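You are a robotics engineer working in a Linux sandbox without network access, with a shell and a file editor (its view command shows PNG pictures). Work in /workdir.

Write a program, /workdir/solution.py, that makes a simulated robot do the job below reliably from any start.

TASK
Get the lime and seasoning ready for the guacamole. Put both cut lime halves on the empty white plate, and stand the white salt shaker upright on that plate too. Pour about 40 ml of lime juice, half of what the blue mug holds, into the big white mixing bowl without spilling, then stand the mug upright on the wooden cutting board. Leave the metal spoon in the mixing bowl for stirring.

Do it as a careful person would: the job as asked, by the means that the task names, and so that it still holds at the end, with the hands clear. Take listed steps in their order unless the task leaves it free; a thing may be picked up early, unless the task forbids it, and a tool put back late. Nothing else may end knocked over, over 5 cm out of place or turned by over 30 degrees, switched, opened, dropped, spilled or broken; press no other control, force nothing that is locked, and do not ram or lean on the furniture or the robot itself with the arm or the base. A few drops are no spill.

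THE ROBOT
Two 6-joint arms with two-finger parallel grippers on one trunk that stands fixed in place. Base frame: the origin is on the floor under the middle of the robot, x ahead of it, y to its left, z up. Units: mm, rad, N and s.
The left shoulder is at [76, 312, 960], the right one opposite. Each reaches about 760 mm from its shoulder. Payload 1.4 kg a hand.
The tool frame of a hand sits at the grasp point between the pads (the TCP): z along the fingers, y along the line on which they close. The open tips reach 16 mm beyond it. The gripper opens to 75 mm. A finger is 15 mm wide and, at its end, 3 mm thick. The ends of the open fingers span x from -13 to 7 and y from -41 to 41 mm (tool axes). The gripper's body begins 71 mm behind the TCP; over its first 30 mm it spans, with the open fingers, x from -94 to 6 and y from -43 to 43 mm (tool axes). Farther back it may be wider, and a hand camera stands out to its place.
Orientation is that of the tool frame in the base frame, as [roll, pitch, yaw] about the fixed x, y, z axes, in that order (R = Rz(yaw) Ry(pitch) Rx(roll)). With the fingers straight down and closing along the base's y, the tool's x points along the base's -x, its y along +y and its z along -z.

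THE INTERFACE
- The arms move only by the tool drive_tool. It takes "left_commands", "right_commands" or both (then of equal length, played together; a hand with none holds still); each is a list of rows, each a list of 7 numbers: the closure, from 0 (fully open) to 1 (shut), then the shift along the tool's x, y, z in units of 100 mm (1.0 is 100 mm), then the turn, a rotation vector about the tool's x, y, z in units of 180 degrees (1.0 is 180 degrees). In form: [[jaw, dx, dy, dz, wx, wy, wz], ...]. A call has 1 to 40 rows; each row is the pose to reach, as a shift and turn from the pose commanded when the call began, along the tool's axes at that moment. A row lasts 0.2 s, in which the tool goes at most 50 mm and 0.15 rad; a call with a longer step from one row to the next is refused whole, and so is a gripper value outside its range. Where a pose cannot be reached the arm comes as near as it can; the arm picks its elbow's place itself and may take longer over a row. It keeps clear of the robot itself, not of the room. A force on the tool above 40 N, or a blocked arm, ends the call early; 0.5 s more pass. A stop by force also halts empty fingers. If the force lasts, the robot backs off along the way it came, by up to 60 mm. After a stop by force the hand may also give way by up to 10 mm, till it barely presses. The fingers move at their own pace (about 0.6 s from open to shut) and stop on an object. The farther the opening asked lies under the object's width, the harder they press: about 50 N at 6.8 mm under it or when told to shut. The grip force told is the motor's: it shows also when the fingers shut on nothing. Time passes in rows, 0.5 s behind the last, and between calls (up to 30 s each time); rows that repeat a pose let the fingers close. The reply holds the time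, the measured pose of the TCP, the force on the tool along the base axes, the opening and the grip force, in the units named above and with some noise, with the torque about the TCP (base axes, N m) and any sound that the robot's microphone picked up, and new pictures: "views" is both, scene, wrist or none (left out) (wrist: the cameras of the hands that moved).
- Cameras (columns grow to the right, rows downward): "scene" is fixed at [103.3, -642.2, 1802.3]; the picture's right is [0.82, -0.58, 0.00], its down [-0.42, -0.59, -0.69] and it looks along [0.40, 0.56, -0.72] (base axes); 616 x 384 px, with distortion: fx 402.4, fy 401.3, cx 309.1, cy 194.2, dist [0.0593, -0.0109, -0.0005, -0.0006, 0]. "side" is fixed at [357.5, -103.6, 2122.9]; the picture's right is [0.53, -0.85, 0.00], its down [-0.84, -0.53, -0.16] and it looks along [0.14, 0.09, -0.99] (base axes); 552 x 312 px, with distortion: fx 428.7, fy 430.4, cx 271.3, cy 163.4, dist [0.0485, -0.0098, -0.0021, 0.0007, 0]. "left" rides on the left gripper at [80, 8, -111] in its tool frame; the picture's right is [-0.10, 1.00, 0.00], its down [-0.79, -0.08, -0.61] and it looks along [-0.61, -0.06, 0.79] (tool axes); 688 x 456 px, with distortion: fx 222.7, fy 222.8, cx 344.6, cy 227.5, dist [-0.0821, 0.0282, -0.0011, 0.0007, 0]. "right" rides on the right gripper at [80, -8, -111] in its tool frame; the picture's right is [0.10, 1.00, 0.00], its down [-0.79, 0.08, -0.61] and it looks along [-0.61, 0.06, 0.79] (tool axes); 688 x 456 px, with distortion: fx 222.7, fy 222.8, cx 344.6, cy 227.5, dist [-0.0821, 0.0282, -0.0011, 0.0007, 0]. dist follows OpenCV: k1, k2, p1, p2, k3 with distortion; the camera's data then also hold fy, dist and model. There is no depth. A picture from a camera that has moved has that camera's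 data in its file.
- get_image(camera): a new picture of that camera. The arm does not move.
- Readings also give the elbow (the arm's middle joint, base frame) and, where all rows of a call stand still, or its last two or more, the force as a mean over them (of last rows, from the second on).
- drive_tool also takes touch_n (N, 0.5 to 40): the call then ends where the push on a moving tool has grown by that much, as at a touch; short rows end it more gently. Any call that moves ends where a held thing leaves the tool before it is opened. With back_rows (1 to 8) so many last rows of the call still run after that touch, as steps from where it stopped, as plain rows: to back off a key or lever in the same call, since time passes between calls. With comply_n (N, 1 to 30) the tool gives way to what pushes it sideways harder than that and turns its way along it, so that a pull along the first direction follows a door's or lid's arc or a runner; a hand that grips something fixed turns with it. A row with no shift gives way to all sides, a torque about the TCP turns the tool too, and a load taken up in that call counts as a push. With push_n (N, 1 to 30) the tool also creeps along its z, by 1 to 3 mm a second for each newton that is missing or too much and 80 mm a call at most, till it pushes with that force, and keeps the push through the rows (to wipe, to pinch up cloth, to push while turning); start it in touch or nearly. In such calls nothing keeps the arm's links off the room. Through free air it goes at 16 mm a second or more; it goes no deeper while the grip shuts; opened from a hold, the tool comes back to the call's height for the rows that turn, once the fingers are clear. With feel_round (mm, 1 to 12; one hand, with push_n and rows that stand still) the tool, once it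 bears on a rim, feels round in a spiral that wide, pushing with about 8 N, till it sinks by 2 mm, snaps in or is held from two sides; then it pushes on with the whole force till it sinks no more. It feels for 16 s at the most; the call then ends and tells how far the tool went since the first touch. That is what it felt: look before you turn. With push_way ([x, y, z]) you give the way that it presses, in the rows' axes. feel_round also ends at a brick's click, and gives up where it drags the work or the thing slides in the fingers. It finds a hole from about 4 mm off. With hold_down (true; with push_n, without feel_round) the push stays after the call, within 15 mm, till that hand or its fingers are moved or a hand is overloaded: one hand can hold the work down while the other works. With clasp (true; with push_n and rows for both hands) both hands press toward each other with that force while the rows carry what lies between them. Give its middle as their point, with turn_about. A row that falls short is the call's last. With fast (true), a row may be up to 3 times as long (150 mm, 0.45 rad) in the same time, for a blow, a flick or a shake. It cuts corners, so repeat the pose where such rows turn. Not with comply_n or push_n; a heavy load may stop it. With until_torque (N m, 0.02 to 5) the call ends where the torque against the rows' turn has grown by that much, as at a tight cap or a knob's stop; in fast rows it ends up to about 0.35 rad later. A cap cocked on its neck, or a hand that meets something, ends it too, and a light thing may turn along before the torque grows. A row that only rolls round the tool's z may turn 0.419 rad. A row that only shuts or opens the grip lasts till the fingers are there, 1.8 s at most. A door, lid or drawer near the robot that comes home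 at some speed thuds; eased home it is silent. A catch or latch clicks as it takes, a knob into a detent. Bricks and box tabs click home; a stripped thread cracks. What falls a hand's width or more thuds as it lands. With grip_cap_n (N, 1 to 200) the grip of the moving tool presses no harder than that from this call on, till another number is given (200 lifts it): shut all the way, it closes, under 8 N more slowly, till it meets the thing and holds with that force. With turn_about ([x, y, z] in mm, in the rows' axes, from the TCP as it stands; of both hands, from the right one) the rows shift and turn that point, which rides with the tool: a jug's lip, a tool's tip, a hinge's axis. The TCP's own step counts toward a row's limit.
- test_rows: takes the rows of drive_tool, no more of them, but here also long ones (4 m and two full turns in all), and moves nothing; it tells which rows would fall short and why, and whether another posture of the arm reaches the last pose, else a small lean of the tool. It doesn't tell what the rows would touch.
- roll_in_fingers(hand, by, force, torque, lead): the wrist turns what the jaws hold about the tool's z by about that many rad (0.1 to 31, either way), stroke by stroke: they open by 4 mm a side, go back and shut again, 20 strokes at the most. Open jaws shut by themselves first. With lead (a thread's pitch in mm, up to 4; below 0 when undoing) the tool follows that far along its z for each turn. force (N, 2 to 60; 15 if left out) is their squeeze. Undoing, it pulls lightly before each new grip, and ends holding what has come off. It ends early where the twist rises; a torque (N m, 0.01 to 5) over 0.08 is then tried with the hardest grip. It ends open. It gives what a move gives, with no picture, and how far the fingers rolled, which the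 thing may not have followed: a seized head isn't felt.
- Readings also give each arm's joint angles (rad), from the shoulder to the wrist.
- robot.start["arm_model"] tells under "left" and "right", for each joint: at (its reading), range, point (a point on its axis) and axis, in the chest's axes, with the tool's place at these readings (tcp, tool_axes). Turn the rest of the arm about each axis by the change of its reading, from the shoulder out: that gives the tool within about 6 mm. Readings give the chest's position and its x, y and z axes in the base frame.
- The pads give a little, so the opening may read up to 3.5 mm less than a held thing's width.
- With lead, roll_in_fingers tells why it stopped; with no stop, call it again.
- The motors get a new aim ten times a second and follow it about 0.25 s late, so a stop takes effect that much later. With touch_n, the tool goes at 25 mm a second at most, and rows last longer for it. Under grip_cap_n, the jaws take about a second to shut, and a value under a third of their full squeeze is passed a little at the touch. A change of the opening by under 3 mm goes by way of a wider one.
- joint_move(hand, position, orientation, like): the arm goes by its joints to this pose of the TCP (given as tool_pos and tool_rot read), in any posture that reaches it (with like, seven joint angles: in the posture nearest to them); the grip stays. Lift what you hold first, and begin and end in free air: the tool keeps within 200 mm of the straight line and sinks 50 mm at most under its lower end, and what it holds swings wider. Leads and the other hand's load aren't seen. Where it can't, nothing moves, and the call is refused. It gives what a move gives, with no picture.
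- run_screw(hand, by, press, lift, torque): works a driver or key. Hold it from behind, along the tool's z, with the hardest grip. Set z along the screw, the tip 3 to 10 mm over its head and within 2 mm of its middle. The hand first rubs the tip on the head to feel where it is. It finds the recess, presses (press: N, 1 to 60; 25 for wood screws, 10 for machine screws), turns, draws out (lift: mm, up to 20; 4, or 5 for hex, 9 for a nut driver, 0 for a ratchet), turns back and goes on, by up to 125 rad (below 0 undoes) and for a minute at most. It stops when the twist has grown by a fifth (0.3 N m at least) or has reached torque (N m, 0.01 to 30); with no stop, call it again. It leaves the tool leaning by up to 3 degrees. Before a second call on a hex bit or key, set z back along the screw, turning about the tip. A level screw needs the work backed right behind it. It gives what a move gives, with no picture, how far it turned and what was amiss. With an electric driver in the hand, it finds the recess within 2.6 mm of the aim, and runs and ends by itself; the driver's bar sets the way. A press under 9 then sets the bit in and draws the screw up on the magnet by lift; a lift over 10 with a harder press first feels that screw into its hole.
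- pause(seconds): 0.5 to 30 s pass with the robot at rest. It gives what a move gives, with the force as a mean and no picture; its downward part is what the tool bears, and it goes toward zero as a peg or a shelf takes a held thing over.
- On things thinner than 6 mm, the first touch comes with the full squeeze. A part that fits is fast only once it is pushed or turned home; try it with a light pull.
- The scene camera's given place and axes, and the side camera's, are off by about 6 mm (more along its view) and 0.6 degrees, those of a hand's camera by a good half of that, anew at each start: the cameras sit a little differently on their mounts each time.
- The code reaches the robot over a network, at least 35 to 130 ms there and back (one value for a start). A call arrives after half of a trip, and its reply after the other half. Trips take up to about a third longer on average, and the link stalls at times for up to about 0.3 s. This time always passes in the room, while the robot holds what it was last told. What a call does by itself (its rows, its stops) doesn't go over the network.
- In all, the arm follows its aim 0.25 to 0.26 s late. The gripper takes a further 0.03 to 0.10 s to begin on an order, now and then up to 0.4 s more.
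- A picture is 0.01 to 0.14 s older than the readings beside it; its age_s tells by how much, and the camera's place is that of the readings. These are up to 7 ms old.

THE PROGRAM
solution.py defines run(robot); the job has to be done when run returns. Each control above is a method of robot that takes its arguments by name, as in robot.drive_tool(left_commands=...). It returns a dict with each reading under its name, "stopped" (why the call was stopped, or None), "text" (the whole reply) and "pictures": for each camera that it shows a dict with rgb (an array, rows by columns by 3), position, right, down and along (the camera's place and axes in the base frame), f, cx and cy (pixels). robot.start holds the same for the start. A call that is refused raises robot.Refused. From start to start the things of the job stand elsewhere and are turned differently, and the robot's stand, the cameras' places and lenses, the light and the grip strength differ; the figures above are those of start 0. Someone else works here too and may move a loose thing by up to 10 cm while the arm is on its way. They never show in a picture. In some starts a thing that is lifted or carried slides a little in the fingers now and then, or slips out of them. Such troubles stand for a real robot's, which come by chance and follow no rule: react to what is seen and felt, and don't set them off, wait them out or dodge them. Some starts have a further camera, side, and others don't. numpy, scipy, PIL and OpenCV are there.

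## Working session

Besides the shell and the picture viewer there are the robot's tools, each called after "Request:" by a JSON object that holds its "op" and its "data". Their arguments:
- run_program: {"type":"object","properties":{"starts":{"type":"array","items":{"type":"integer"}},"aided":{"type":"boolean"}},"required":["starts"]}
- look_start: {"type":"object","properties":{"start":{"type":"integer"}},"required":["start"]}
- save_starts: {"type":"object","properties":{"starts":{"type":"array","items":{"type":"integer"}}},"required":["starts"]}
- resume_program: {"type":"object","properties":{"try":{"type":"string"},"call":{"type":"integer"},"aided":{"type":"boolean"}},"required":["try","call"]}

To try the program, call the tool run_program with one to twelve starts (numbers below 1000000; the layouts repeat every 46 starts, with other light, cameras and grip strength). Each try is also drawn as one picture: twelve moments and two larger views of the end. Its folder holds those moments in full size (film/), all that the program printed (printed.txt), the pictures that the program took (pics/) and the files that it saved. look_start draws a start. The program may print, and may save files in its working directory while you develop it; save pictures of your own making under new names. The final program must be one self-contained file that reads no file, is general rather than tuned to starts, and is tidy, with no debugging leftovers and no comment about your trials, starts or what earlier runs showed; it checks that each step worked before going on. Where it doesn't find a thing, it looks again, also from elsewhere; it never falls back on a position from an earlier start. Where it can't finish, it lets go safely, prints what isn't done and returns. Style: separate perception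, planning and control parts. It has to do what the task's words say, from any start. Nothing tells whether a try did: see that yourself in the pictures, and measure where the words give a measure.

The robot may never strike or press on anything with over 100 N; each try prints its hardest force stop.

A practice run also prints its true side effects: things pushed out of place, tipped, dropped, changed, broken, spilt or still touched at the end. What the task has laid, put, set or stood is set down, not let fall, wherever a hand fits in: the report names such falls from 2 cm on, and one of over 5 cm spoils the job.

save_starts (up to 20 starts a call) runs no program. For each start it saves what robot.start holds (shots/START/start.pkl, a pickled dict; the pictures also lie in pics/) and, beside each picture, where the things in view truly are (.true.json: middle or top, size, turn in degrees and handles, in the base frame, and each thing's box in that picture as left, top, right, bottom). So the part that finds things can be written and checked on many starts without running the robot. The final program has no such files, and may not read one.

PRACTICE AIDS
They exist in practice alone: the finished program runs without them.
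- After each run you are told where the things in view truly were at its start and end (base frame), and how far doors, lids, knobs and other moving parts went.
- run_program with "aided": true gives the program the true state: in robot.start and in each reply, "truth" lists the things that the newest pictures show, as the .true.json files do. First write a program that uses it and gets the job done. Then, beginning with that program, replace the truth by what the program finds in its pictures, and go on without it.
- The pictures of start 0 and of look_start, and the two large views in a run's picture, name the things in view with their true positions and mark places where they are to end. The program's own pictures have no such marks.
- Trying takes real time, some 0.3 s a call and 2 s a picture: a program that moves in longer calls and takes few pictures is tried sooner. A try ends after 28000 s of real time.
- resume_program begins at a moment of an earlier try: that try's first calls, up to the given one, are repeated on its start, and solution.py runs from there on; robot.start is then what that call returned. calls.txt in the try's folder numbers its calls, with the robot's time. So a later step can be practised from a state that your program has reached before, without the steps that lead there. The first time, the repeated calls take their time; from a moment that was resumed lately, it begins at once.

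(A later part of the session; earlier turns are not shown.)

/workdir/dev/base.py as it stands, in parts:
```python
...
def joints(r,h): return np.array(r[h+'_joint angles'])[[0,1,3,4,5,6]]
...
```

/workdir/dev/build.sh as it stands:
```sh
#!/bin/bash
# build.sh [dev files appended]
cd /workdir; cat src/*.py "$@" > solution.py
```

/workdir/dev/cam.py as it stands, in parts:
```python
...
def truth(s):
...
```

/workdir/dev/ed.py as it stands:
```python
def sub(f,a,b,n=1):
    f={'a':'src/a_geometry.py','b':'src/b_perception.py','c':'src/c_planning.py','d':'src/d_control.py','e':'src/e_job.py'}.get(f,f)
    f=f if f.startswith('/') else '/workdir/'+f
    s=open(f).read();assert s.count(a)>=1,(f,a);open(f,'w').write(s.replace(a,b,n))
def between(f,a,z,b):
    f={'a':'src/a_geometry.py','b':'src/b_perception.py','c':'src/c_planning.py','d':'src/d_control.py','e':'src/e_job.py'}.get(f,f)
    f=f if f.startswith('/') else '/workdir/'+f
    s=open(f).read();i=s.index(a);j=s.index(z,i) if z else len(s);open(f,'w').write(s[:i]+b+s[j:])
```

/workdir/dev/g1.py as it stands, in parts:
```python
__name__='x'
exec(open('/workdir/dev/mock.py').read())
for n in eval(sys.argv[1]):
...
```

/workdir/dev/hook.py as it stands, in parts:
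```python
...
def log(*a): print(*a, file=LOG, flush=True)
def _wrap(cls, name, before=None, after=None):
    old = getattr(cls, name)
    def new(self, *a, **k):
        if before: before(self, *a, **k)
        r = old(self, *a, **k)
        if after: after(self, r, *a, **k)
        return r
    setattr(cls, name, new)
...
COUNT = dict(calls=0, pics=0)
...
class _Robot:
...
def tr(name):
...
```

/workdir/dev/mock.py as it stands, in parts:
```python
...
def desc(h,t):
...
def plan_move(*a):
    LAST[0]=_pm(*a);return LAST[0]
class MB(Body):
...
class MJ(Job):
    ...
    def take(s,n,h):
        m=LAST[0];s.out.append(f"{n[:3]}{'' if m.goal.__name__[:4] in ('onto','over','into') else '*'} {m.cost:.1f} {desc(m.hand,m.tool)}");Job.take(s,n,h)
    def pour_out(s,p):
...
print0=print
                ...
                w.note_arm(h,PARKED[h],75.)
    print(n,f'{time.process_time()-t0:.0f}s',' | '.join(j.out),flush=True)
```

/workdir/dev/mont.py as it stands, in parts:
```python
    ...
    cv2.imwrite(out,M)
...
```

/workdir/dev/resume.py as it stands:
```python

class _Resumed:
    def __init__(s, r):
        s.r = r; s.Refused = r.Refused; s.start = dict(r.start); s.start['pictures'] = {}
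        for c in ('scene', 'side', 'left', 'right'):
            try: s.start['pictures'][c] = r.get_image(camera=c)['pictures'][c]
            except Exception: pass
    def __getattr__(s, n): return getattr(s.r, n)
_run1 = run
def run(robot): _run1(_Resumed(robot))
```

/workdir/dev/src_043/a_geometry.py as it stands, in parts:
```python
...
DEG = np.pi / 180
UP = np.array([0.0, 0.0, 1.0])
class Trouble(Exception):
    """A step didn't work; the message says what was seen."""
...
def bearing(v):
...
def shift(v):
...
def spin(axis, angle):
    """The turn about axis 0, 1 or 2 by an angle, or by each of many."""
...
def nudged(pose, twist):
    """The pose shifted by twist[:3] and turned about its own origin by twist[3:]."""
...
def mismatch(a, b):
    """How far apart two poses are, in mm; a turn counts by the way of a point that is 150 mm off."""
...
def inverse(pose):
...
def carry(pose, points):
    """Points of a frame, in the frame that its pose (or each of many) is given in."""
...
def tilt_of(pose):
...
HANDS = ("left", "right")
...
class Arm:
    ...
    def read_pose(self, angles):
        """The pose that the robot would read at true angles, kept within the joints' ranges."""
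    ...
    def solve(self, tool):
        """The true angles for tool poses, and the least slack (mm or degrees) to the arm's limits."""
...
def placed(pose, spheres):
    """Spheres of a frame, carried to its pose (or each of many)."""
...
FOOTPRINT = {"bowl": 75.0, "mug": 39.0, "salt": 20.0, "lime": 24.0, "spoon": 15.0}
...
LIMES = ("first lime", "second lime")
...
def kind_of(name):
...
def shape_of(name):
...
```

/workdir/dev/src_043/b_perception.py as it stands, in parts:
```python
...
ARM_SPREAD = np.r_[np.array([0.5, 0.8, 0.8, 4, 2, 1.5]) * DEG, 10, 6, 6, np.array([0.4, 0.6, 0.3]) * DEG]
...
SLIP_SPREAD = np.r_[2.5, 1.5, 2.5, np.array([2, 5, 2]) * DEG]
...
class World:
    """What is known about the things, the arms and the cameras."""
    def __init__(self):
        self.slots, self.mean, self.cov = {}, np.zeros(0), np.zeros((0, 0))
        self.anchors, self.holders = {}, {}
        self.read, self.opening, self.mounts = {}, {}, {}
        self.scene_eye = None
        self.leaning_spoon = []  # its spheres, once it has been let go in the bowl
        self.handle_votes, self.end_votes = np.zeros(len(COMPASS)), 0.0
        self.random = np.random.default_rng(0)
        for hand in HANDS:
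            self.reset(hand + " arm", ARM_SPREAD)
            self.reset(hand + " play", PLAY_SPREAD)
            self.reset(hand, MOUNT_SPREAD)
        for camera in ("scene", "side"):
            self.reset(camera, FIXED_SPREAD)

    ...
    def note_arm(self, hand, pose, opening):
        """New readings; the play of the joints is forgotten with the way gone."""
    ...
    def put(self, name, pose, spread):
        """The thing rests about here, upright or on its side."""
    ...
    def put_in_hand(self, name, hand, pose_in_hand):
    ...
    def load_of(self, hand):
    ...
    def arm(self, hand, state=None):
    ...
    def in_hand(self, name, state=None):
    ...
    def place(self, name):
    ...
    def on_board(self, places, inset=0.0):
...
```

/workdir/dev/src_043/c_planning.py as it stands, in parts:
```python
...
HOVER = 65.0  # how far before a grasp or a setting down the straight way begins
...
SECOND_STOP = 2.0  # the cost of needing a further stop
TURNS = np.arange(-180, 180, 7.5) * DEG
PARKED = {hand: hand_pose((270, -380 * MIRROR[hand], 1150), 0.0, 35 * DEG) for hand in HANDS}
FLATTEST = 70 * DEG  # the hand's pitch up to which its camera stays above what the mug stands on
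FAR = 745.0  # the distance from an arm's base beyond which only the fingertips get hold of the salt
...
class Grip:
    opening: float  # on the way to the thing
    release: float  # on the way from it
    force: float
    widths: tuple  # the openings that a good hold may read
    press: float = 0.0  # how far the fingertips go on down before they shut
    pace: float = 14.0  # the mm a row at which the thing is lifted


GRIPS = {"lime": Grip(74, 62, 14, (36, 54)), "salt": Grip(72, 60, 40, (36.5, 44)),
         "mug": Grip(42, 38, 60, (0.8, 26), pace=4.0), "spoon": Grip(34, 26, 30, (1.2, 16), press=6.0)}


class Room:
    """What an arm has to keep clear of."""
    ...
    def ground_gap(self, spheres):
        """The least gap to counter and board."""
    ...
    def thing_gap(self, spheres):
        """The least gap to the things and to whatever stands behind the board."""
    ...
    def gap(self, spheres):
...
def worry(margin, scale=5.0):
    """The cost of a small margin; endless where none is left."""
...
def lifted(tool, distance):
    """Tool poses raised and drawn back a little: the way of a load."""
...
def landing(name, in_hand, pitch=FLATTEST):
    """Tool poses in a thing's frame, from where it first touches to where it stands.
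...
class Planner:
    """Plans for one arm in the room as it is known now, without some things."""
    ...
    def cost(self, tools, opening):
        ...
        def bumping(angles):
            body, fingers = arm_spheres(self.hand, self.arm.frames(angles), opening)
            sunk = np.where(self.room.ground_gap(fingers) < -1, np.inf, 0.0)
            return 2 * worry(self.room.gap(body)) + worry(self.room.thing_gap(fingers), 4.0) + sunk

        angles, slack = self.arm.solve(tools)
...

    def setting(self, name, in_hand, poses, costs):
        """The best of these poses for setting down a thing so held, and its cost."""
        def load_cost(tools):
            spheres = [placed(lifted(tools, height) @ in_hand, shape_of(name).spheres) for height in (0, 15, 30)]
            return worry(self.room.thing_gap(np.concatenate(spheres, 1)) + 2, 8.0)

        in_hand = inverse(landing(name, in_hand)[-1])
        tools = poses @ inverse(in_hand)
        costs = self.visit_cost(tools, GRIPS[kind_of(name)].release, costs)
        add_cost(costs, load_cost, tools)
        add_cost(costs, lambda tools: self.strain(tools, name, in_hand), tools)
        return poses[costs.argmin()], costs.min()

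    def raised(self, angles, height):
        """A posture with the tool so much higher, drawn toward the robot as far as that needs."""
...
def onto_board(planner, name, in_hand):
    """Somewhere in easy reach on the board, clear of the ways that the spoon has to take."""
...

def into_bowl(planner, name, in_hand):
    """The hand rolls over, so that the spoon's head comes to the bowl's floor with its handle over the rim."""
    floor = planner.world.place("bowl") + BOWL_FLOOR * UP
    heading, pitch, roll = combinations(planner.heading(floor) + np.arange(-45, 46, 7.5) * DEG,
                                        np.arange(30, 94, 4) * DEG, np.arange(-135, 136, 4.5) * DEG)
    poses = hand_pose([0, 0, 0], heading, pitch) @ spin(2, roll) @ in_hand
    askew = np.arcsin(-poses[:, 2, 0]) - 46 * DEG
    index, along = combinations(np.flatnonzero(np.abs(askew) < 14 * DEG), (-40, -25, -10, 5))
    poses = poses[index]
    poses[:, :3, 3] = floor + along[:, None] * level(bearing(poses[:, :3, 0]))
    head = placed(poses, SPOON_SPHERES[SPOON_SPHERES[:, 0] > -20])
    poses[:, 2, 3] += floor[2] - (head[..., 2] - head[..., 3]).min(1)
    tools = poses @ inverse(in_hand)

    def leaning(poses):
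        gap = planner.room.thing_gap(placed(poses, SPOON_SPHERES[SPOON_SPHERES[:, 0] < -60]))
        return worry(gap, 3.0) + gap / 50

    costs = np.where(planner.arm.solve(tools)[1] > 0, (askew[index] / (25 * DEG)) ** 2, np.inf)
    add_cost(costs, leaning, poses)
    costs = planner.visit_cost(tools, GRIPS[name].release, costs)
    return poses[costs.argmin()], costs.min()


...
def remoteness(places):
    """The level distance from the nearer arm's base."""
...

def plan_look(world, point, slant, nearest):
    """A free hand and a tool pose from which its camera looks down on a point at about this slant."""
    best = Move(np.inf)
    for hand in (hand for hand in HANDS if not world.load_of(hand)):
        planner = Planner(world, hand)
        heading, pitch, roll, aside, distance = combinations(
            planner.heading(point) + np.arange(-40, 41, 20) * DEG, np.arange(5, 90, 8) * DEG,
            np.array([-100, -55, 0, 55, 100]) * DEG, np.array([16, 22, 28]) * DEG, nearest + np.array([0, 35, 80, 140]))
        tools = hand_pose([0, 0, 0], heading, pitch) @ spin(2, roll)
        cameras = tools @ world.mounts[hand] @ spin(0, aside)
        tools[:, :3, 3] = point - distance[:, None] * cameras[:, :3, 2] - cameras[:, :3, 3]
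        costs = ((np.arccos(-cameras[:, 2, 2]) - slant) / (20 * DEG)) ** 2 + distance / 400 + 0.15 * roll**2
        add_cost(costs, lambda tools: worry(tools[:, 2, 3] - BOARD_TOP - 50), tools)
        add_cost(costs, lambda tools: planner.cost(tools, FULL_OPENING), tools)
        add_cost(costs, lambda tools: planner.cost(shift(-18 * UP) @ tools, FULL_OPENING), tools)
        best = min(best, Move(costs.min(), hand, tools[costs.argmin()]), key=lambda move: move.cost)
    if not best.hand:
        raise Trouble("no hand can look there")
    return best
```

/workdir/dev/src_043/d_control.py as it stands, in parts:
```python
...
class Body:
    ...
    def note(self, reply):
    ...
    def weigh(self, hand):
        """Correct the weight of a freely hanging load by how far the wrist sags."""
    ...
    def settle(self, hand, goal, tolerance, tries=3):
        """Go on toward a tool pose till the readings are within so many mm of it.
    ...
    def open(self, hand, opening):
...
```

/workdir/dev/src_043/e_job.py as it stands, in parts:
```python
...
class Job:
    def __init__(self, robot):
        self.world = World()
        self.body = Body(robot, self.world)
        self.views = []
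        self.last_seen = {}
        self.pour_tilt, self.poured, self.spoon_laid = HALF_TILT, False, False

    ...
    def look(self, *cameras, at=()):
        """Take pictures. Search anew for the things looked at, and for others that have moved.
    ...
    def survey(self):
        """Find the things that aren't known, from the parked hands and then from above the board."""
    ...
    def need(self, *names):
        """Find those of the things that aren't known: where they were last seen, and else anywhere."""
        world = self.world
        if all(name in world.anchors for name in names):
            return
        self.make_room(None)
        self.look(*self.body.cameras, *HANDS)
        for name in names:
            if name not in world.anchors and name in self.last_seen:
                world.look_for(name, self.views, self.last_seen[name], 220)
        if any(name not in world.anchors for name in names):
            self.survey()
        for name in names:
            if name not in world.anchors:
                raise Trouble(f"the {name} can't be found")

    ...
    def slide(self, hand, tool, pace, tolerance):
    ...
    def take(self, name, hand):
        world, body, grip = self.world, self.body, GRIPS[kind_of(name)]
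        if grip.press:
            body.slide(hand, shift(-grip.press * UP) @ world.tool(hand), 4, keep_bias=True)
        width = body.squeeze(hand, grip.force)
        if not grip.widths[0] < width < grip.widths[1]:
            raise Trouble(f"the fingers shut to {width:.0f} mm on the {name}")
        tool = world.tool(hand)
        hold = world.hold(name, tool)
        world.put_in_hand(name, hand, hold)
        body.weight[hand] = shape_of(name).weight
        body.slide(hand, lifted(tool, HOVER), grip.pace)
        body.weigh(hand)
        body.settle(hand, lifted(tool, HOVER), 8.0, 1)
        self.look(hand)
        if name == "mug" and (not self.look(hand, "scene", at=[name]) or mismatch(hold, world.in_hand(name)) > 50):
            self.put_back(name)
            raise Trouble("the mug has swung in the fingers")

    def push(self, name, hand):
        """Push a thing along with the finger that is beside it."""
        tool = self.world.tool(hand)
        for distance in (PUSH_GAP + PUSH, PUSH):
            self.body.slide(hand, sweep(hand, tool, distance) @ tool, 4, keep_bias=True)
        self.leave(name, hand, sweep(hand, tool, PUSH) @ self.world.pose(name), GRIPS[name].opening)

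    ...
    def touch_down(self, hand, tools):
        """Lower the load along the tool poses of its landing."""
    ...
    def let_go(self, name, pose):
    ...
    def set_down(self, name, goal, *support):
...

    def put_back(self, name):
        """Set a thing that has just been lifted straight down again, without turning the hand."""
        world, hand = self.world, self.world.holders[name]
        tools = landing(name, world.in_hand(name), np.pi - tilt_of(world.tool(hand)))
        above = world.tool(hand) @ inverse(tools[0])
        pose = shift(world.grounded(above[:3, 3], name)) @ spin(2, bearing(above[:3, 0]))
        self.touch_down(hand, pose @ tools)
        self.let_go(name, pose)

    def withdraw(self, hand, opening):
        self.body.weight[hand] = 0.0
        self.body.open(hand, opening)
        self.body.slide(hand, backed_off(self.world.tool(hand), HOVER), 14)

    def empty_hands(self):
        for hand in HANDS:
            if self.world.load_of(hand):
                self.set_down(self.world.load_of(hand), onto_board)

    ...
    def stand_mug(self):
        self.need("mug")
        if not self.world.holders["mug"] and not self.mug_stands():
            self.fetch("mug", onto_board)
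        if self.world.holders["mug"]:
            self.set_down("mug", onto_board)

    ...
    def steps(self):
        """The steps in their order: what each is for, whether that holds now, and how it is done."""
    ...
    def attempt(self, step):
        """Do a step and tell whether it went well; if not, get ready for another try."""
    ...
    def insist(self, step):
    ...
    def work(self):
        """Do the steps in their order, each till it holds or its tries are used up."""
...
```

```bash
cd /workdir/dev && python - <<'E'
from ed import *
sub('c','''            sunk = np.where(self.room.ground_gap(fingers) < -1, np.inf, 0.0)
            return 2 * worry(self.room.gap(body)) + worry(self.room.thing_gap(fingers), 4.0) + sunk
''','''            sunk = np.maximum(-1 - self.room.ground_gap(fingers), 0)
            costs = 2 * worry(self.room.gap(body)) + worry(self.room.thing_gap(fingers), 4.0)
            return costs + np.where(sunk < 10, sunk / 2, np.inf)
''')
sub('c','''    pace: float = 14.0  # the mm a row at which the thing is lifted
''','''    pace: float = 14.0  # the mm a row at which the thing is lifted
    checks: tuple = ()  # the heights at which the hold is looked at while the thing is lifted
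''')
sub('c','''         "mug": Grip(42, 38, 60, (0.8, 26), pace=4.0), "spoon": Grip(34, 26, 30, (1.2, 16), press=6.0)}
''','''         "mug": Grip(42, 38, 60, (0.8, 26), pace=4.0, checks=(22, 43, HOVER)),
         "spoon": Grip(34, 26, 30, (1.2, 16), press=6.0)}
''')
sub('c','''def into_bowl(planner''','''def out_of_hand(planner, name, in_hand):
    """Onto the board or, failing that, back to where the thing was taken from."""
    pose, cost = onto_board(planner, name, in_hand)
    return (pose, cost) if np.isfinite(cost) else (planner.world.origins[name], SECOND_STOP)


def plan_putting_back(planner, name):
    """A pose on the board near the held thing that needs no turn of the hand, and the tool poses of its landing."""
    world, tool = planner.world, planner.world.tool(planner.hand)
    tools = landing(name, world.in_hand(name), np.pi - tilt_of(tool))
    above, origin = tool @ inverse(tools[0]), world.origins[name][:3, 3]
    spots = np.linspace(np.r_[above[:2, 3], origin[2]], origin, 21)
    poses = shift(spots) @ spin(2, bearing(above[:3, 0]))
    load = placed(poses @ tools[0] @ world.in_hand(name), shape_of(name).spheres)
    costs = np.linalg.norm(spots - spots[0], axis=1) / 200 + np.exp(-planner.room.thing_gap(load) / 8)
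    costs += sum(~world.on_board(spots, inset) for inset in range(0, 60, 5))
    return poses[costs.argmin()], poses[costs.argmin()] @ tools


def into_bowl(planner''')
sub('b','''        self.anchors, self.holders = {}, {}
''','''        self.anchors, self.holders = {}, {}
        self.origins = {}  # the poses from which the things were last taken
''')
between('e','''        world.put_in_hand(name, hand, hold)
        body.weight''','''    def push(self''','''        world.origins[name] = world.pose(name)
        world.put_in_hand(name, hand, hold)
        body.weight[hand] = shape_of(name).weight
        for height in grip.checks:
            body.slide(hand, lifted(tool, height), grip.pace)
            if not self.look(hand, "scene", at=[name]) or mismatch(hold, world.in_hand(name)) > 30:
                self.put_back(name)
                raise Trouble(f"the {name} has slid in the fingers")
        if not grip.checks:
            body.slide(hand, lifted(tool, HOVER), grip.pace)
        body.weigh(hand)
        body.settle(hand, lifted(tool, HOVER), 8.0, 1)
        self.look(hand)

''')
between('e','''    def put_back(self''','''    def withdraw(self''','''    def put_back(self, name):
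        """Set a thing that has just been lifted down again, without turning the hand."""
        hand = self.world.holders[name]
        pose, tools = plan_putting_back(Planner(self.world, hand), name)
        if np.linalg.norm((tools[0] - self.world.tool(hand))[:2, 3]) > 10:
            self.body.slide(hand, shift(8 * UP) @ tools[0], 3)
        self.touch_down(hand, tools)
        self.let_go(name, pose)

''')
sub('e','''self.set_down(self.world.load_of(hand), onto_board)''','''self.set_down(self.world.load_of(hand), out_of_hand)''')
sub('e','''        if self.world.holders["mug"]:
            self.set_down("mug", onto_board)''','''        if self.world.holders["mug"]:
            self.set_down("mug", out_of_hand)''')
sub('e','''        if any(name not in world.anchors for name in names):
            self.survey()
        for name in names:
            if name not in world.anchors:
''','''        if any(name not in world.anchors and self.vain_searches[name] < 2 for name in names):
            self.survey()
        for name in names:
            if name not in world.anchors:
                self.vain_searches[name] += 1
''')
sub('e','''        self.last_seen = {}
''','''        self.last_seen, self.vain_searches = {}, collections.Counter()
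''')
E
cat ed.py; cd ..; sed -n '/def take/,/def push/p' src/e_job.py; sed -n '/def put_back/,/def withdraw/p' src/e_job.py
cat > dev/sc_mug.py <<'E'

def _scenario(robot):
    job = Job(robot); w = job.world
    d = pickle.load(open('/workdir/runs/045_start320/w123.pkl', 'rb'))[0]
    w.__dict__.update(d); job.body.cameras = ['scene', 'side']
    job.body.note(robot.start)
    f = open('/workdir/runs/045_start320/joints.pkl', 'rb')
    while True:
        c, h, poses, *_ = pickle.load(f)
        if c > 125: break
        job.body.aim[h] = poses[-1]
    job.body.closure = {'left': 1 - 42 / 75, 'right': 0.2}
    job.attempt(lambda: job.take('mug', 'left'))
    job.attempt(job.pour); job.attempt(job.stand_mug); job.attempt(job.clear_away)
_wrap(Job, 'look', None, lambda j, r, *a, **k: log('   TRUE', tr('mug')))
_gi = _Robot.get_image
def _get(s, **k):
    r = _gi(s, **k)
    if r.get('truth'): COUNT['truth'] = r['truth']
    return r
_Robot.get_image = _get
_run = _scenario
E
dev/build.sh dev/hook.py dev/sc_mug.py dev/resume.py; python -c "import solution"; rm -f log.txt joints.pkl
```

```text
def sub(f,a,b,n=1):
    f={'a':'src/a_geometry.py','b':'src/b_perception.py','c':'src/c_planning.py','d':'src/d_control.py','e':'src/e_job.py'}.get(f,f)
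    f=f if f.startswith('/') else '/workdir/'+f
    s=open(f).read();assert s.count(a)>=1,(f,a);open(f,'w').write(s.replace(a,b,n))
def between(f,a,z,b):
    f={'a':'src/a_geometry.py','b':'src/b_perception.py','c':'src/c_planning.py','d':'src/d_control.py','e':'src/e_job.py'}.get(f,f)
    f=f if f.startswith('/') else '/workdir/'+f
    s=open(f).read();i=s.index(a);j=s.index(z,i) if z else len(s);open(f,'w').write(s[:i]+b+s[j:])
    def take(self, name, hand):
        world, body, grip = self.world, self.body, GRIPS[kind_of(name)]
        if grip.press:
            body.slide(hand, shift(-grip.press * UP) @ world.tool(hand), 4, keep_bias=True)
        width = body.squeeze(hand, grip.force)
        if not grip.widths[0] < width < grip.widths[1]:
            raise Trouble(f"the fingers shut to {width:.0f} mm on the {name}")
        tool = world.tool(hand)
        hold = world.hold(name, tool)
        world.origins[name] = world.pose(name)
        world.put_in_hand(name, hand, hold)
        body.weight[hand] = shape_of(name).weight
        for height in grip.checks:
            body.slide(hand, lifted(tool, height), grip.pace)
            if not self.look(hand, "scene", at=[name]) or mismatch(hold, world.in_hand(name)) > 30:
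                self.put_back(name)
                raise Trouble(f"the {name} has slid in the fingers")
        if not grip.checks:
            body.slide(hand, lifted(tool, HOVER), grip.pace)
        body.weigh(hand)
        body.settle(hand, lifted(tool, HOVER), 8.0, 1)
        self.look(hand)

    def push(self, name, hand):
    def put_back(self, name):
        """Set a thing that has just been lifted down again, without turning the hand."""
        hand = self.world.holders[name]
        pose, tools = plan_putting_back(Planner(self.world, hand), name)
        if np.linalg.norm((tools[0] - self.world.tool(hand))[:2, 3]) > 10:
            self.body.slide(hand, shift(8 * UP) @ tools[0], 3)
        self.touch_down(hand, tools)
        self.let_go(name, pose)

    def withdraw(self, hand, opening):
```

Request:
{"op": "resume_program", "data": {"try": "045_start320", "call": 125, "aided": true}}

```text
start 320: the program ran to its end; ended at 312 s after 80 calls; force stops 0; side effects: none; picture: runs/046_start320/film.png
truly, at the start (base frame, mm): lime half middle [618.0, -134.0, 948.0], turned -180.0 degrees; side plate top [650.0, -411.0, 921.0], turned -95.0 degrees; lime half middle [554.0, -128.0, 948.0], turned -140.0 degrees; salt shaker middle [715.0, -133.0, 980.0], turned -173.0 degrees; mug middle [508.0, 77.0, 982.0], turned -92.0 degrees; mixing bowl middle [710.0, 40.0, 983.0], turned 180.0 degrees; cutting board top [624.0, 10.0, 935.0], turned 180.0 degrees; spoon middle [633.0, 218.0, 944.0], turned -179.0 degrees; red onion middle [430.0, 650.0, 948.0], turned 180.0 degrees; side plate middle [650.0, -411.0, 925.0], turned -95.0 degrees; dishwasher start button middle [412.0, 60.0, 825.0], slid to -0.0 (shut 0.0, open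 2.0); cilantro bunch middle [429.0, 797.0, 953.0], turned 180.0 degrees; dishwasher door middle [443.0, -128.0, 524.0], turned to -0.0 degrees (shut 0.0, open 88.0); cutlery drawer middle [517.0, 615.0, 752.0], slid to 0.0 (shut 0.0, open 360.0); dishwasher power button middle [412.0, 120.0, 825.0], slid to -0.0 (shut 0.0, open 2.0); cutting board middle [624.0, 10.0, 925.0], turned -179.0 degrees
truly, at the end (base frame, mm): lime half middle [673.0, -391.0, 935.0], turned 172.0 degrees; side plate top [650.0, -411.0, 921.0], turned -95.0 degrees; lime half middle [615.0, -397.0, 935.0], turned 173.0 degrees; salt shaker middle [651.0, -440.0, 967.0], turned 157.0 degrees; mug middle [515.0, -116.0, 982.0], turned 133.0 degrees; mixing bowl middle [710.0, 40.0, 983.0], turned -180.0 degrees; cutting board top [624.0, 10.0, 935.0], turned 180.0 degrees; spoon middle [633.0, 218.0, 944.0], turned -179.0 degrees; red onion middle [430.0, 650.0, 948.0], turned 180.0 degrees; dishwasher power button middle [412.0, 120.0, 825.0], slid to -0.0 (shut 0.0, open 2.0)
truly, parts that move: dishwasher start button slides from 0 (shut) to 2 (open) mm: -0 at the start, -0 to -0 on the way, -0 at the end; dishwasher door turns from 0 (shut) to 88 (open) degrees: -0 at the start, -0 to -0 on the way, -0 at the end; cutlery drawer slides from 0 (shut) to 360 (open) mm: 0 at the start, 0 to 0 on the way, 0 at the end; dishwasher power button slides from 0 (shut) to 2 (open) mm: -0 at the start, -0 to -0 on the way, -0 at the end; kettle switch turns from 0 (shut) to 14 (open) degrees: 0 at the start, 0 to 0 on the way, 0 at the end; kettle lid turns from 0 (shut) to 82 (open) degrees: -0 at the start, -0 to -0 on the way, -0 at the end; tea box lid turns from 0 (shut) to 100 (open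) degrees: -0 at the start, -0 to -0 on the way, -0 at the end
Trouble: the mug has slid in the fingers
```

```bash
cd /workdir; d=$(ls -d runs/046* | head -1); echo $d; grep -v "  see" $d/log.txt | awk '/held/{h=$0;next}{if(h)print h;h="";print}' | head -60 | cut -c1-165
```

```text
runs/046_start320
TAKE mug left cpu 1
    call 1 t=190.9 l rows 3 at [467.8  69.  986.4] p50 lead [0.7 3.4 2.1] F [-1.5, -1.3, 0.7] w 12.2 g 58.6 {'grip_cap_n': 60}
    call 2 t=194.3 l rows 14 at [ 463.2   67.5 1006.7] p50 lead [ 7.3  1.9 16. ] F [0.6, 1.6, -4.4] w 12.2 g 58.6 
    held mug foot [507.9  97.4 956.9] tilt 3.2 moved [-1.5  0.6 -1.8] [-0.3  2.7  0.3]
   TRUE [{'centre': [491.0, 86.0, 1004.0], 'yaw': -148.0, 'tilt': 2, 'foot_top_z': [953.0, 1054.0]}]
    call 5 t=197.6 l rows 11 at [ 459.9   64.  1027.3] p50 lead [ 6.6  3.6 15.9] F [2.6, -3.0, 0.1] w 12.2 g 59.0 
    held mug foot [504.2  93.1 978. ] tilt 3.1 moved [-1.4  0.6 -2.2] [-0.5  2.7  0.4]
   TRUE [{'centre': [488.0, 82.0, 1025.0], 'yaw': -148.0, 'tilt': 2, 'foot_top_z': [974.0, 1075.0]}]
    call 8 t=200.9 l rows 11 at [ 459.7   64.3 1054.8] p51 lead [2.5 1.2 9.7] F [0.9, 2.0, -2.1] w 14.1 g 58.9 
    held mug foot [458.4  64.6 956.3] tilt 41.6 moved [ 0.2  0.1 -0.6] [-0.1  0.4  0.1]
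   TRUE [{'centre': [467.0, 70.0, 1004.0], 'yaw': -148.0, 'tilt': 44, 'foot_top_z': [929.0, 1079.0]}]
    call 12 t=210.4 l rows 26 at [ 505.9   91.9 1064.7] p51 lead [ 5.6  4.4 13.8] F [-0.2, -0.9, -2.9] w 14.1 g 58.8 
    call 13 t=212.3 l rows 7 at [ 507.    93.8 1055.6] p52 lead [ 5.9  5.9 15.2] F [0.8, -0.9, -1.6] w 14.1 g 58.9 
   settled [-0.6 -0.8  1.7]
    call 14 t=213.9 l rows 5 at [ 506.9   93.9 1054.7] p52 lead [ 0.3  2.8 -3.4] F [-3.6, 3.9, -4.0] w 14.1 g 59.1 
    call 15 t=215.1 l rows 3 at [ 507.    93.9 1054.7] p52 lead [ 0.2  2.8 -3.4] F [-4.4, 4.8, -2.6] w 14.0 g 7.3 {'grip_cap_n': 8.0}
    call 16 t=220.7 l rows 25 at [ 444.    54.7 1019.1] p51 lead [ 0.1  0.  -1. ] F [3.2, -5.5, 3.8] w 14.0 g 7.9 
LET_GO mug cpu 5
    call 17 t=222.7 l rows 2 at [ 444.2   55.4 1018.7] p51 lead [-0.1 -0.6 -0.6] F [-0.7, 0.2, 0.0] w 38.3 g 0.1 
    call 18 t=224.9 l rows 8 at [ 428.9   19.  1078.2] p52 lead [ 0.2 -1.6 -1.6] F [-2.2, 5.0, -3.6] w 38.3 g 0.0 
   TRUE [{'centre': [480.0, 76.0, 982.0], 'yaw': -148.0, 'tilt': 0, 'foot_top_z': [935.0, 1030.0]}]
## Trouble: the mug has slid in the fingers
RECOVER cpu 5
   TRUE [{'centre': [480.0, 76.0, 982.0], 'yaw': -148.0, 'tilt': 0, 'foot_top_z': [935.0, 1030.0]}]
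POUR cpu 6
PLAN mug left cost 0.94 
PARK right cpu 6
    call 22 t=227.9 l rows 2 at [ 429.5   20.2 1078.8] p52 lead [-0.5 -2.3 -1.8] F [0.5, 0.4, 0.3] w 42.3 g 0.1 
    call 23 t=229.1 l rows 3 at [ 424.9   42.1 1070.4] p54 lead [0.7 2.9 4.8] F [1.8, -4.8, 3.6] w 42.3 g 0.0 
    call 24 t=230.5 l rows 4 at [ 426.2   42.  1045.3] p50 lead [-0.3  0.4 -3.4] F [-2.7, 3.3, -1.6] w 42.3 g 0.0 
   settled [-1.1  0.4 -1.6]
   TRUE [{'centre': [480.0, 76.0, 982.0], 'yaw': -148.0, 'tilt': 0, 'foot_top_z': [935.0, 1030.0]}]
    call 27 t=232.8 l rows 6 at [ 441.2   53.4 1004.7] p50 lead [-0.6  2.5  3.9] F [1.9, -5.6, 1.8] w 42.3 g 0.1 
    call 28 t=234.0 l rows 3 at [ 441.7   54.1 1009.6] p50 lead [0.2 3.  4.2] F [2.3, -3.9, 2.0] w 42.3 g 0.1 
   settled [0.6 0.1 0. ]
   TRUE [{'centre': [480.0, 76.0, 982.0], 'yaw': -148.0, 'tilt': 0, 'foot_top_z': [935.0, 1030.0]}]
    call 30 t=235.8 l rows 5 at [453.4  62.1 986.9] p50 lead [0.  1.2 3. ] F [2.4, -5.0, 2.1] w 42.3 g 0.0 
   settled [ 0.  -0.8  1.4]
TAKE mug left cpu 7
    call 31 t=237.2 l rows 3 at [452.5  62.  986.7] p50 lead [0.9 1.3 3.2] F [1.6, -3.8, 1.8] w 12.9 g 59.8 {'grip_cap_n': 60}
    call 32 t=240.6 l rows 14 at [ 447.6   59.1 1008.8] p50 lead [ 7.6  3.3 13.6] F [-0.3, 3.0, -3.9] w 12.9 g 58.6 
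    held mug foot [493.9  88.4 958.4] tilt 2.0 moved [-1.   0.2 -1.3] [-0.   1.8 -0. ]
   TRUE [{'centre': [477.0, 77.0, 1005.0], 'yaw': -148.0, 'tilt': 1, 'foot_top_z': [956.0, 1054.0]}]
    call 35 t=243.7 l rows 10 at [ 444.    57.5 1025.6] p50 lead [ 7.3  3.3 17.3] F [2.4, -3.8, -0.4] w 12.9 g 59.2 
    held mug foot [489.7  86.8 975.3] tilt 1.9 moved [-1.   0.3 -1.4] [-0.1  1.5  0. ]
   TRUE [{'centre': [473.0, 75.0, 1021.0], 'yaw': -148.0, 'tilt': 1, 'foot_top_z': [972.0, 1070.0]}]
    call 38 t=247.2 l rows 11 at [ 440.6   54.8 1044.5] p50 lead [ 6.5  3.9 19.8] F [5.5, -8.2, 1.6] w 12.9 g 58.8 
    held mug foot [485.7  84.3 993.1] tilt 2.7 moved [-0.8  0.2 -1.4] [-0.   2.  -0.2]
   TRUE [{'centre': [469.0, 72.0, 1039.0], 'yaw': -148.0, 'tilt': 2, 'foot_top_z': [990.0, 1089.0]}]
   settled [ 0.9 -0.4  6.7]
    held mug foot [485.8  84.3 992.7] tilt 2.8 moved [-0.8  0.1 -1.3] [-0.1  2.2 -0.4]
   TRUE [{'centre': [469.0, 72.0, 1039.0], 'yaw': -148.0, 'tilt': 2, 'foot_top_z': [990.0, 1089.0]}]
    call 42 t=251.0 l rows 12 at [ 373.5   97.9 1189.4] p60 lead [ 5.3  5.  19.9] F [0.6, -0.4, -2.5] w 12.8 g 58.5 
    call 43 t=257.2 l rows 28 at [ 684.5  138.7 1128.5] p65 lead [ 4.9  0.6 49.3] F [-2.9, 0.5, -5.1] w 12.8 g 59.0 
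    call 44 t=259.0 l rows 6 at [ 685.7  138.7 1088.4] p64 lead [ 5.  -0.4 60.2] F [7.9, -3.6, -1.4] w 12.8 g 58.7 
    call 45 t=261.4 l rows 9 at [ 684.   137.1 1114.7] p66 lead [ 3.1 -0.6 52. ] F [4.5, -2.6, -1.0] w 12.8 g 59.2 
    call 46 t=263.2 l rows 6 at [ 685.5  137.9 1100.7] p65 lead [ 4.2  2.4 56.8] F [-9.4, 3.4, -10.9] w 12.8 g 59.0 
   settled [-0.8  0.7  5.1]
    held mug foot [ 749.5  125.2 1062.4] tilt 47.1 moved [-0.1 -1.5 -1. ] [ 0.2  3.1 -0.6]
   TRUE [{'centre': [710.0, 104.0, 1094.0], 'yaw': 136.0, 'tilt': 47, 'foot_top_z': [1031.0, 1156.0]}]
```

```bash
cd /workdir/dev && python - <<'E'
from ed import *
sub('c','''    checks: tuple = ()  # the heights at which the hold is looked at while the thing is lifted
''','')
sub('c','''         "mug": Grip(42, 38, 60, (0.8, 26), pace=4.0, checks=(22, 43, HOVER)),
         "spoon": Grip(34, 26, 30, (1.2, 16), press=6.0)}
''','''         "mug": Grip(42, 38, 60, (0.8, 26), pace=4.0), "spoon": Grip(34, 26, 30, (1.2, 16), press=6.0)}
''')
between('e','''        for height in grip.checks:''','''    def push(self''','''        body.slide(hand, lifted(tool, HOVER), grip.pace)
        body.weigh(hand)
        body.settle(hand, lifted(tool, HOVER), 8.0, 1)
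        self.look(hand)
        if name == "mug" and (not self.look(hand, "scene", at=[name]) or mismatch(hold, world.in_hand(name)) > 40):
            self.put_back(name)
            raise Trouble("the mug has swung in the fingers")

''')
E
cd ..; export OMP_NUM_THREADS=1 OPENBLAS_NUM_THREADS=1
cat > dev/fuzz.py <<'E'
__name__='x'
exec(open('/workdir/dev/mock.py').read())
rng=np.random.default_rng(int(sys.argv[3]) if len(sys.argv)>3 else 0)
_t=MJ.take
def take(s,n,h):
    _t(s,n,h); s.world.mean[s.world.slots[n]]=rng.normal(size=6)*SLIP_SPREAD*(1.3 if n!='mug' else .8)
MJ.take=take
MB.closure=dict.fromkeys(HANDS,0.)
MB.holds=lambda s,h:bool(s.world.load_of(h))
for n in eval(sys.argv[1]):
    j=MJ(n);w=j.world;t0=time.process_time()
    for h in HANDS:
        w.mean[w.slots[h+' arm']]=rng.normal(size=12)*ARM_SPREAD*.9;w.note_arm(h,w.arm(h).read_pose(w.arm(h).solve(PARKED[h])[0]),75.)
    if sys.argv[2]!='all':
        for k,o in zip(LIMES+('salt',),([43,0,6],[-20,38,6],[-10,-20,6])):w.put(k,shift(w.place('plate')+o),1.)
    if sys.argv[2]=='spoon':
        j.poured=True;w.put('mug',shift(w.place('board')+[-97,-150,20])@spin(2,140*DEG),1.)
    def print(*a,**k): j.out.append('!!'+' '.join(map(str,a)))
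    j.work();j.insist(j.clear_away)
    bad=[a for a,h,_ in j.steps() if not h]+[w.load_of(h) for h in HANDS if w.load_of(h)]
    print0(n,f'{time.process_time()-t0:.0f}s',len(j.out),[o[:60] for o in j.out if '!!' in o][:3],bad or '',flush=True)
E
python dev/t13.py; echo; timeout 500 python dev/fuzz.py "range(46)" spoon | tr '\n' ';'
python - <<'E'
exec(open('/workdir/dev/lib.py').read())
d,n,raw=pickle.load(open('/workdir/runs/045_start320/w133.pkl','rb')); w=World(); w.__dict__.update(d); w.origins['mug']=shift([513,101,935])
p,t=plan_putting_back(Planner(w,'left'),'mug'); print(p[:3,3],t[0][:3,3],t[-1][:3,3],w.tool('left')[:3,3])
E
```

```text
184 finger gap -1.14 board cost 0.5382753005602147
185 finger gap 0.43 board cost 0.46929474006055333
187 finger gap 1.44 board cost 0.4694857618177145
2.3 2.5 2.6 2.6 2.3 2.5 2.6 2.6 2.3 2.5 2.6 2.6 2.3 2.5 2.6 2.6 11.0 11.3 11.5 11.6 11.6 11.6 11.6 11.0 11.3 11.5 11.6 11.6 11.6 11.6 
0 9s 2 [] ;1 2s 1 [] ;2 2s 1 [] ;3 5s 2 [] ;4 1s 1 [] ;5 2s 1 [] ;6 2s 1 [] ;7 5s 2 [] ;8 8s 2 [] ;9 2s 1 [] ;10 2s 1 [] ;11 4s 2 [] ;12 1s 1 [] ;13 4s 2 [] ;14 4s 2 [] ;15 2s 1 [] ;16 1s 1 [] ;17 4s 2 [] ;18 2s 1 [] ;19 5s 2 [] ;20 3s 2 [] ;21 1s 1 [] ;22 2s 1 [] ;23 3s 1 [] ;24 1s 1 [] ;25 4s 2 [] ;26 10s 2 [] ;27 2s 1 [] ;28 4s 2 [] ;29 7s 2 [] ;30 5s 2 [] ;31 2s 1 [] ;32 6s 2 [] ;33 7s 2 [] ;34 2s 1 [] ;35 2s 1 [] ;36 3s 1 [] ;37 2s 1 [] ;38 6s 2 [] ;39 1s 1 [] ;40 3s 1 [] ;41 2s 1 [] ;42 1s 1 [] ;43 9s 2 [] ;44 6s 2 [] ;45 4s 2 [] ;[497.4  91.4 935. ] [ 520.7  104.7 1058.2] [ 446.6   59.7 1018.2] [ 458.9   65.4 1056. ]
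```

```bash
cd /workdir; export OMP_NUM_THREADS=1 OPENBLAS_NUM_THREADS=1; timeout 570 python dev/fuzz.py "range(46)" all 1 | tr '\n' ';'
```

```text
0 10s 7 [] ;1 8s 6 [] ;2 10s 8 ['!!Trouble: there is no place for the salt in reach > r p84 h'] ;3 15s 8 ['!!Trouble: there is no place for the second lime in reach > '] ;4 10s 31 ['!!Trouble: there is no place for the second lime in reach > ', '!!Trouble: there is no place for the salt in reach', '!!Trouble: the place is out of reach'] ['the salt on the plate', 'half of the juice in the bowl', 'the mug on the board', 'the spoon in the bowl', 'salt'];5 5s 5 [] ;6 4s 5 [] ;7 14s 9 ['!!Trouble: there is no place for the second lime in reach > '] ;8 7s 6 [] ;9 8s 8 ['!!Trouble: there is no place for the second lime in reach > '] ;10 5s 5 [] ;11 23s 19 ['!!Trouble: there is no place for the second lime in reach > ', '!!Trouble: the salt is out of reach', '!!Trouble: the salt is out of reach'] ['the salt on the plate', 'the spoon in the bowl'];12 5s 5 [] ;13 6s 6 [] ;14 11s 7 [] ;15 14s 6 [] ;16 5s 7 ['!!Trouble: there is no place for the first lime in reach > r'] ;17 8s 6 [] ;18 10s 7 [] ;19 12s 7 [] ;20 7s 6 [] ;21 7s 5 [] ;22 6s 6 [] ;23 6s 5 [] ;24 9s 6 [] ;25 12s 7 [] ;26 20s 10 ['!!Trouble: there is no place for the second lime in reach > ', '!!Trouble: there is no place for the salt in reach > l p42 h'] ;27 8s 10 ['!!Trouble: there is no place for the first lime in reach > l', '!!Trouble: there is no place for the second lime in reach > '] ;28 10s 7 [] ;29 10s 6 [] ;30 15s 8 [] ;31 4s 5 [] ;32 7s 8 ['!!Trouble: there is no place for the first lime in reach > r'] ;33 14s 8 [] ;34 7s 7 ['!!Trouble: there is no place for the salt in reach > r p84 h'] ;35 6s 6 [] ;36 9s 7 ['!!Trouble: there is no place for the salt in reach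 > l p80 h'] ;37 6s 5 [] ;38 10s 9 ['!!Trouble: there is no place for the salt in reach > r p41 h'] ;39 7s 6 [] ;40 7s 5 [] ;41 6s 6 [] ;42 12s 8 [] ;43 21s 8 [] ;44 9s 11 ['!!Trouble: there is no place for the first lime in reach > r', '!!Trouble: there is no place for the second lime in reach > '] ;45 8s 6 [] ;
```

```bash
cd /workdir/dev && python - <<'E'
from ed import *
sub('c','''    def setting(self, name, in_hand, poses, costs):
        """The best of these poses for setting down a thing so held, and its cost."""
        def load_cost''','''    def setting(self, name, in_hand, poses, costs):
        """The best of these poses for setting down a thing so held, and its cost.

        A round load that has turned in the fingers may have to lean a little; it rights itself when they open.
        """
        for lean in LEANS if self.load == name and shape_of(name).round else LEANS[:1]:
            hold = nudged(in_hand, [0, 0, 0, 0, lean, 0])
            pose, cost = self.level_setting(name, hold, poses, costs)
            if np.isfinite(cost):
                break
        return shift(FOOTPRINT[kind_of(name)] * abs(lean) * UP) @ pose @ inverse(hold) @ in_hand, cost

    def level_setting(self, name, in_hand, poses, costs):
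        def load_cost''')
sub('c','''TURNS = np.arange(-180, 180, 7.5) * DEG
''','''TURNS = np.arange(-180, 180, 7.5) * DEG
LEANS = np.array([0, -4, 4, -8, 8, -12, 12]) * DEG
''')
sub('c','''    """Onto the board or, failing that, back to where the thing was taken from."""
    pose, cost = onto_board(planner, name, in_hand)
    return (pose, cost) if np.isfinite(cost) else (planner.world.origins[name], SECOND_STOP)
''','''    """Onto the board or, failing that, back to where the hand took the thing."""
    pose, cost = onto_board(planner, name, in_hand)
    return (pose, cost) if np.isfinite(cost) else (planner.world.taken_at[name] @ in_hand, SECOND_STOP)
''')
s=open('/workdir/src/c_planning.py').read()
i=s.index('def plan_putting_back'); j=s.index('def into_bowl'); s=s[:i]+s[j:]
s=s.replace('''def plan_look(world''','''def plan_putting_back(world, name, origin):
    """A pose for a held thing that needs no turn of the hand, and the tool poses of its landing there.

    It lies under the thing, or as far toward the place of its origin as keeps it off the board's edge.
    """
    hand, in_hand = world.holders[name], world.in_hand(name)
    tools = landing(name, in_hand, np.pi - tilt_of(world.tool(hand)))
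    above = world.tool(hand) @ inverse(tools[0])
    spots = np.linspace(np.r_[above[:2, 3], origin[2]], origin, 21)
    poses = shift(spots) @ spin(2, bearing(above[:3, 0]))
    gaps = Room(world, hand).thing_gap(placed(poses @ tools[0] @ in_hand, shape_of(name).spheres))
    costs = np.linalg.norm(spots - spots[0], axis=1) / 200 + np.exp(-gaps / 8)
    costs += sum(~world.on_board(spots, inset) for inset in range(0, 60, 5))
    return poses[costs.argmin()], poses[costs.argmin()] @ tools


def plan_look(world''')
open('/workdir/src/c_planning.py','w').write(s)
sub('b','''        self.origins = {}  # the poses from which the things were last taken
''','''        self.taken_at = {}  # the tool poses at which the things were last taken
''')
sub('e','''        world.origins[name] = world.pose(name)
''','''        world.taken_at[name] = tool
''')
sub('e','''            self.put_back(name)
''','''            self.put_back(name, (tool @ hold)[:3, 3])
''')
sub('e','''    def put_back(self, name):''','''    def put_back(self, name, origin):''')
sub('e','''plan_putting_back(Planner(self.world, hand), name)''','''plan_putting_back(self.world, name, origin)''')
sub('dev/fuzz.py','''[o[:60] for o in j.out if '!!' in o][:3]''','''list(dict.fromkeys(o[11:60] for o in j.out if '!!' in o))''')
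sub('dev/fuzz.py','''    j=MJ(n);''','''    rng=np.random.default_rng([n,int(sys.argv[3])]);j=MJ(n);''')
sub('dev/fuzz.py','''bad or \'\'''','''(bad,[(w.mean[w.slots[h+' arm']]/np.r_[[DEG]*6,1,1,1,[DEG]*3])[[3,6,7,8]] for h in HANDS]) if bad else \'\'''')
E
cd ..; export OMP_NUM_THREADS=1 OPENBLAS_NUM_THREADS=1; timeout 570 python dev/fuzz.py "range(46)" all 1 | tr '\n' ';'
```

```text
0 9s 7 [] ;1 6s 6 [] ;2 8s 6 [] ;3 7s 6 [] ;4 9s 9 [] ;5 4s 5 [] ;6 5s 5 [] ;7 16s 7 [] ;8 19s 6 [] ;9 13s 6 [] ;10 9s 5 [] ;11 23s 12 ['the spoon is out of reach'] (['the spoon in the bowl'], [array([  6.2, -27.2,   5.4,   9. ]), array([ 1. , 12.4, -0.1,  1.9])]);12 10s 6 [] ;13 7s 8 ['there is no place for the second lime in reach > '] ;14 9s 7 [] ;15 12s 6 [] ;16 6s 5 [] ;17 7s 6 [] ;18 13s 7 [] ;19 10s 7 [] ;20 9s 8 [] ;21 5s 5 [] ;22 11s 6 [] ;23 8s 5 [] ;24 14s 7 [] ;25 15s 7 [] ;26 16s 6 [] ;27 10s 7 [] ;28 13s 7 [] ;29 9s 6 [] ;30 13s 8 [] ;31 4s 5 [] ;32 6s 6 [] ;33 12s 7 [] ;34 4s 5 [] ;35 11s 7 [] ;36 5s 5 [] ;37 5s 5 [] ;38 8s 6 [] ;39 8s 6 [] ;40 8s 5 [] ;41 8s 6 [] ;42 9s 6 [] ;43 14s 7 [] ;44 10s 7 [] ;45 9s 6 [] ;
```

```bash
cd /workdir; export OMP_NUM_THREADS=1 OPENBLAS_NUM_THREADS=1; cat > dev/t14.py <<'E'
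__name__='x'
exec(open('/workdir/dev/mock.py').read())
R=[]
for n in range(46):
    p=truth(n)['spoon']; pts=carry(p,[[-58,0,0],[-122,0,0]]); R.append((remoteness(pts).min().round(),n,p[:3,3].round(),round(bearing(p[:3,0])/DEG)))
for r,n,p,y in sorted(R,key=lambda r:-r[0])[:6]:
    out=[]
    for dx,off in ((-12,0),(-22,5),(-22,-5),(-30,6)):
        j=MJ(n);w=j.world
        for h in HANDS: w.mean[w.slots[h+' arm'][[3,6,8]]]=off*DEG,dx,6
        for k,o in zip(LIMES+('salt',),([43,0,6],[-20,38,6],[-10,-20,6])):w.put(k,shift(w.place('plate')+o),1.)
        w.put('mug',shift(w.place('board')+[-97,-150,20])@spin(2,140*DEG),1.)
        try: m=plan_move(w,'spoon',into_bowl); out.append(f'{m.cost:.1f} {desc(m.hand,m.tool)}')
        except Trouble: out.append('X')
    print(r,n,p,y,out)
E
python dev/t14.py; grep -h "  arm " runs/04[13]_*/log.txt | awk 'NR%4==3||NR%4==0' | sed 's/\[/ /g;s/\]/ /g' | awk '{printf "%s/%s ", $6,$9}'
```

```text
634.0 11 [633. 237. 935.] -177 ['2.8 l p51 h9', '5.7 l p51 h9', '5.7 l p51 h9', 'X']
624.0 20 [598. 102. 935.] -168 ['2.0 l p51 h22', '2.7 l p51 h22', '2.8 l p51 h22', '5.1 l p51 h14']
612.0 32 [609. 225. 935.] 168 ['2.7 l p46 h-4', '5.3 l p51 h-4', '5.3 l p51 h-4', '5.4 l p51 h-4']
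608.0 17 [597. 169. 935.] -174 ['1.3 l p51 h18', '1.4 l p51 h18', '1.5 l p51 h18', '1.6 l p51 h18']
605.0 14 [598. 186. 935.] -173 ['1.3 l p51 h17', '1.4 l p51 h17', '1.4 l p51 h17', '1.5 l p51 h17']
596.0 45 [592. 199. 935.] -171 ['1.4 l p46 h18', '1.6 l p51 h18', '1.6 l p51 h18', '1.7 l p51 h18']
-1./-0.4 1./8. 0.3/-1.4 1.6/2.9 2.8/8.5 -2.4/-8.7 1.1/0.1 1.9/1.8 0.2/-0.4 -0.9/-5.2 0.2/-0. -0.4/-0.5 -4.7/-8.3 0.3/4.1 0.3/-5.1 3.2/2.4 2.1/4.2 -1.1/-7.2 -1.5/-4.8 -0.2/-0.4 0./0.4 2./7.1 -2.8/-4.3 -2.7/-4.1 0.1/-2.7 0.3/2.3 0.2/-2.3 1./4.6 1.5/3.2 -0.8/-0.7 2.1/6.4 -1.1/0.6 -0.4/-5.9 4.3/12.3 0.2/-2.9 -0.4/1. 0./-4.4 -0.8/-7.7 
```

```bash
cd /workdir; dev/build.sh dev/hook.py; python -c "import solution"; rm -f log.txt joints.pkl; awk 'length>120' src/*.py
```

```text
(no output)
```

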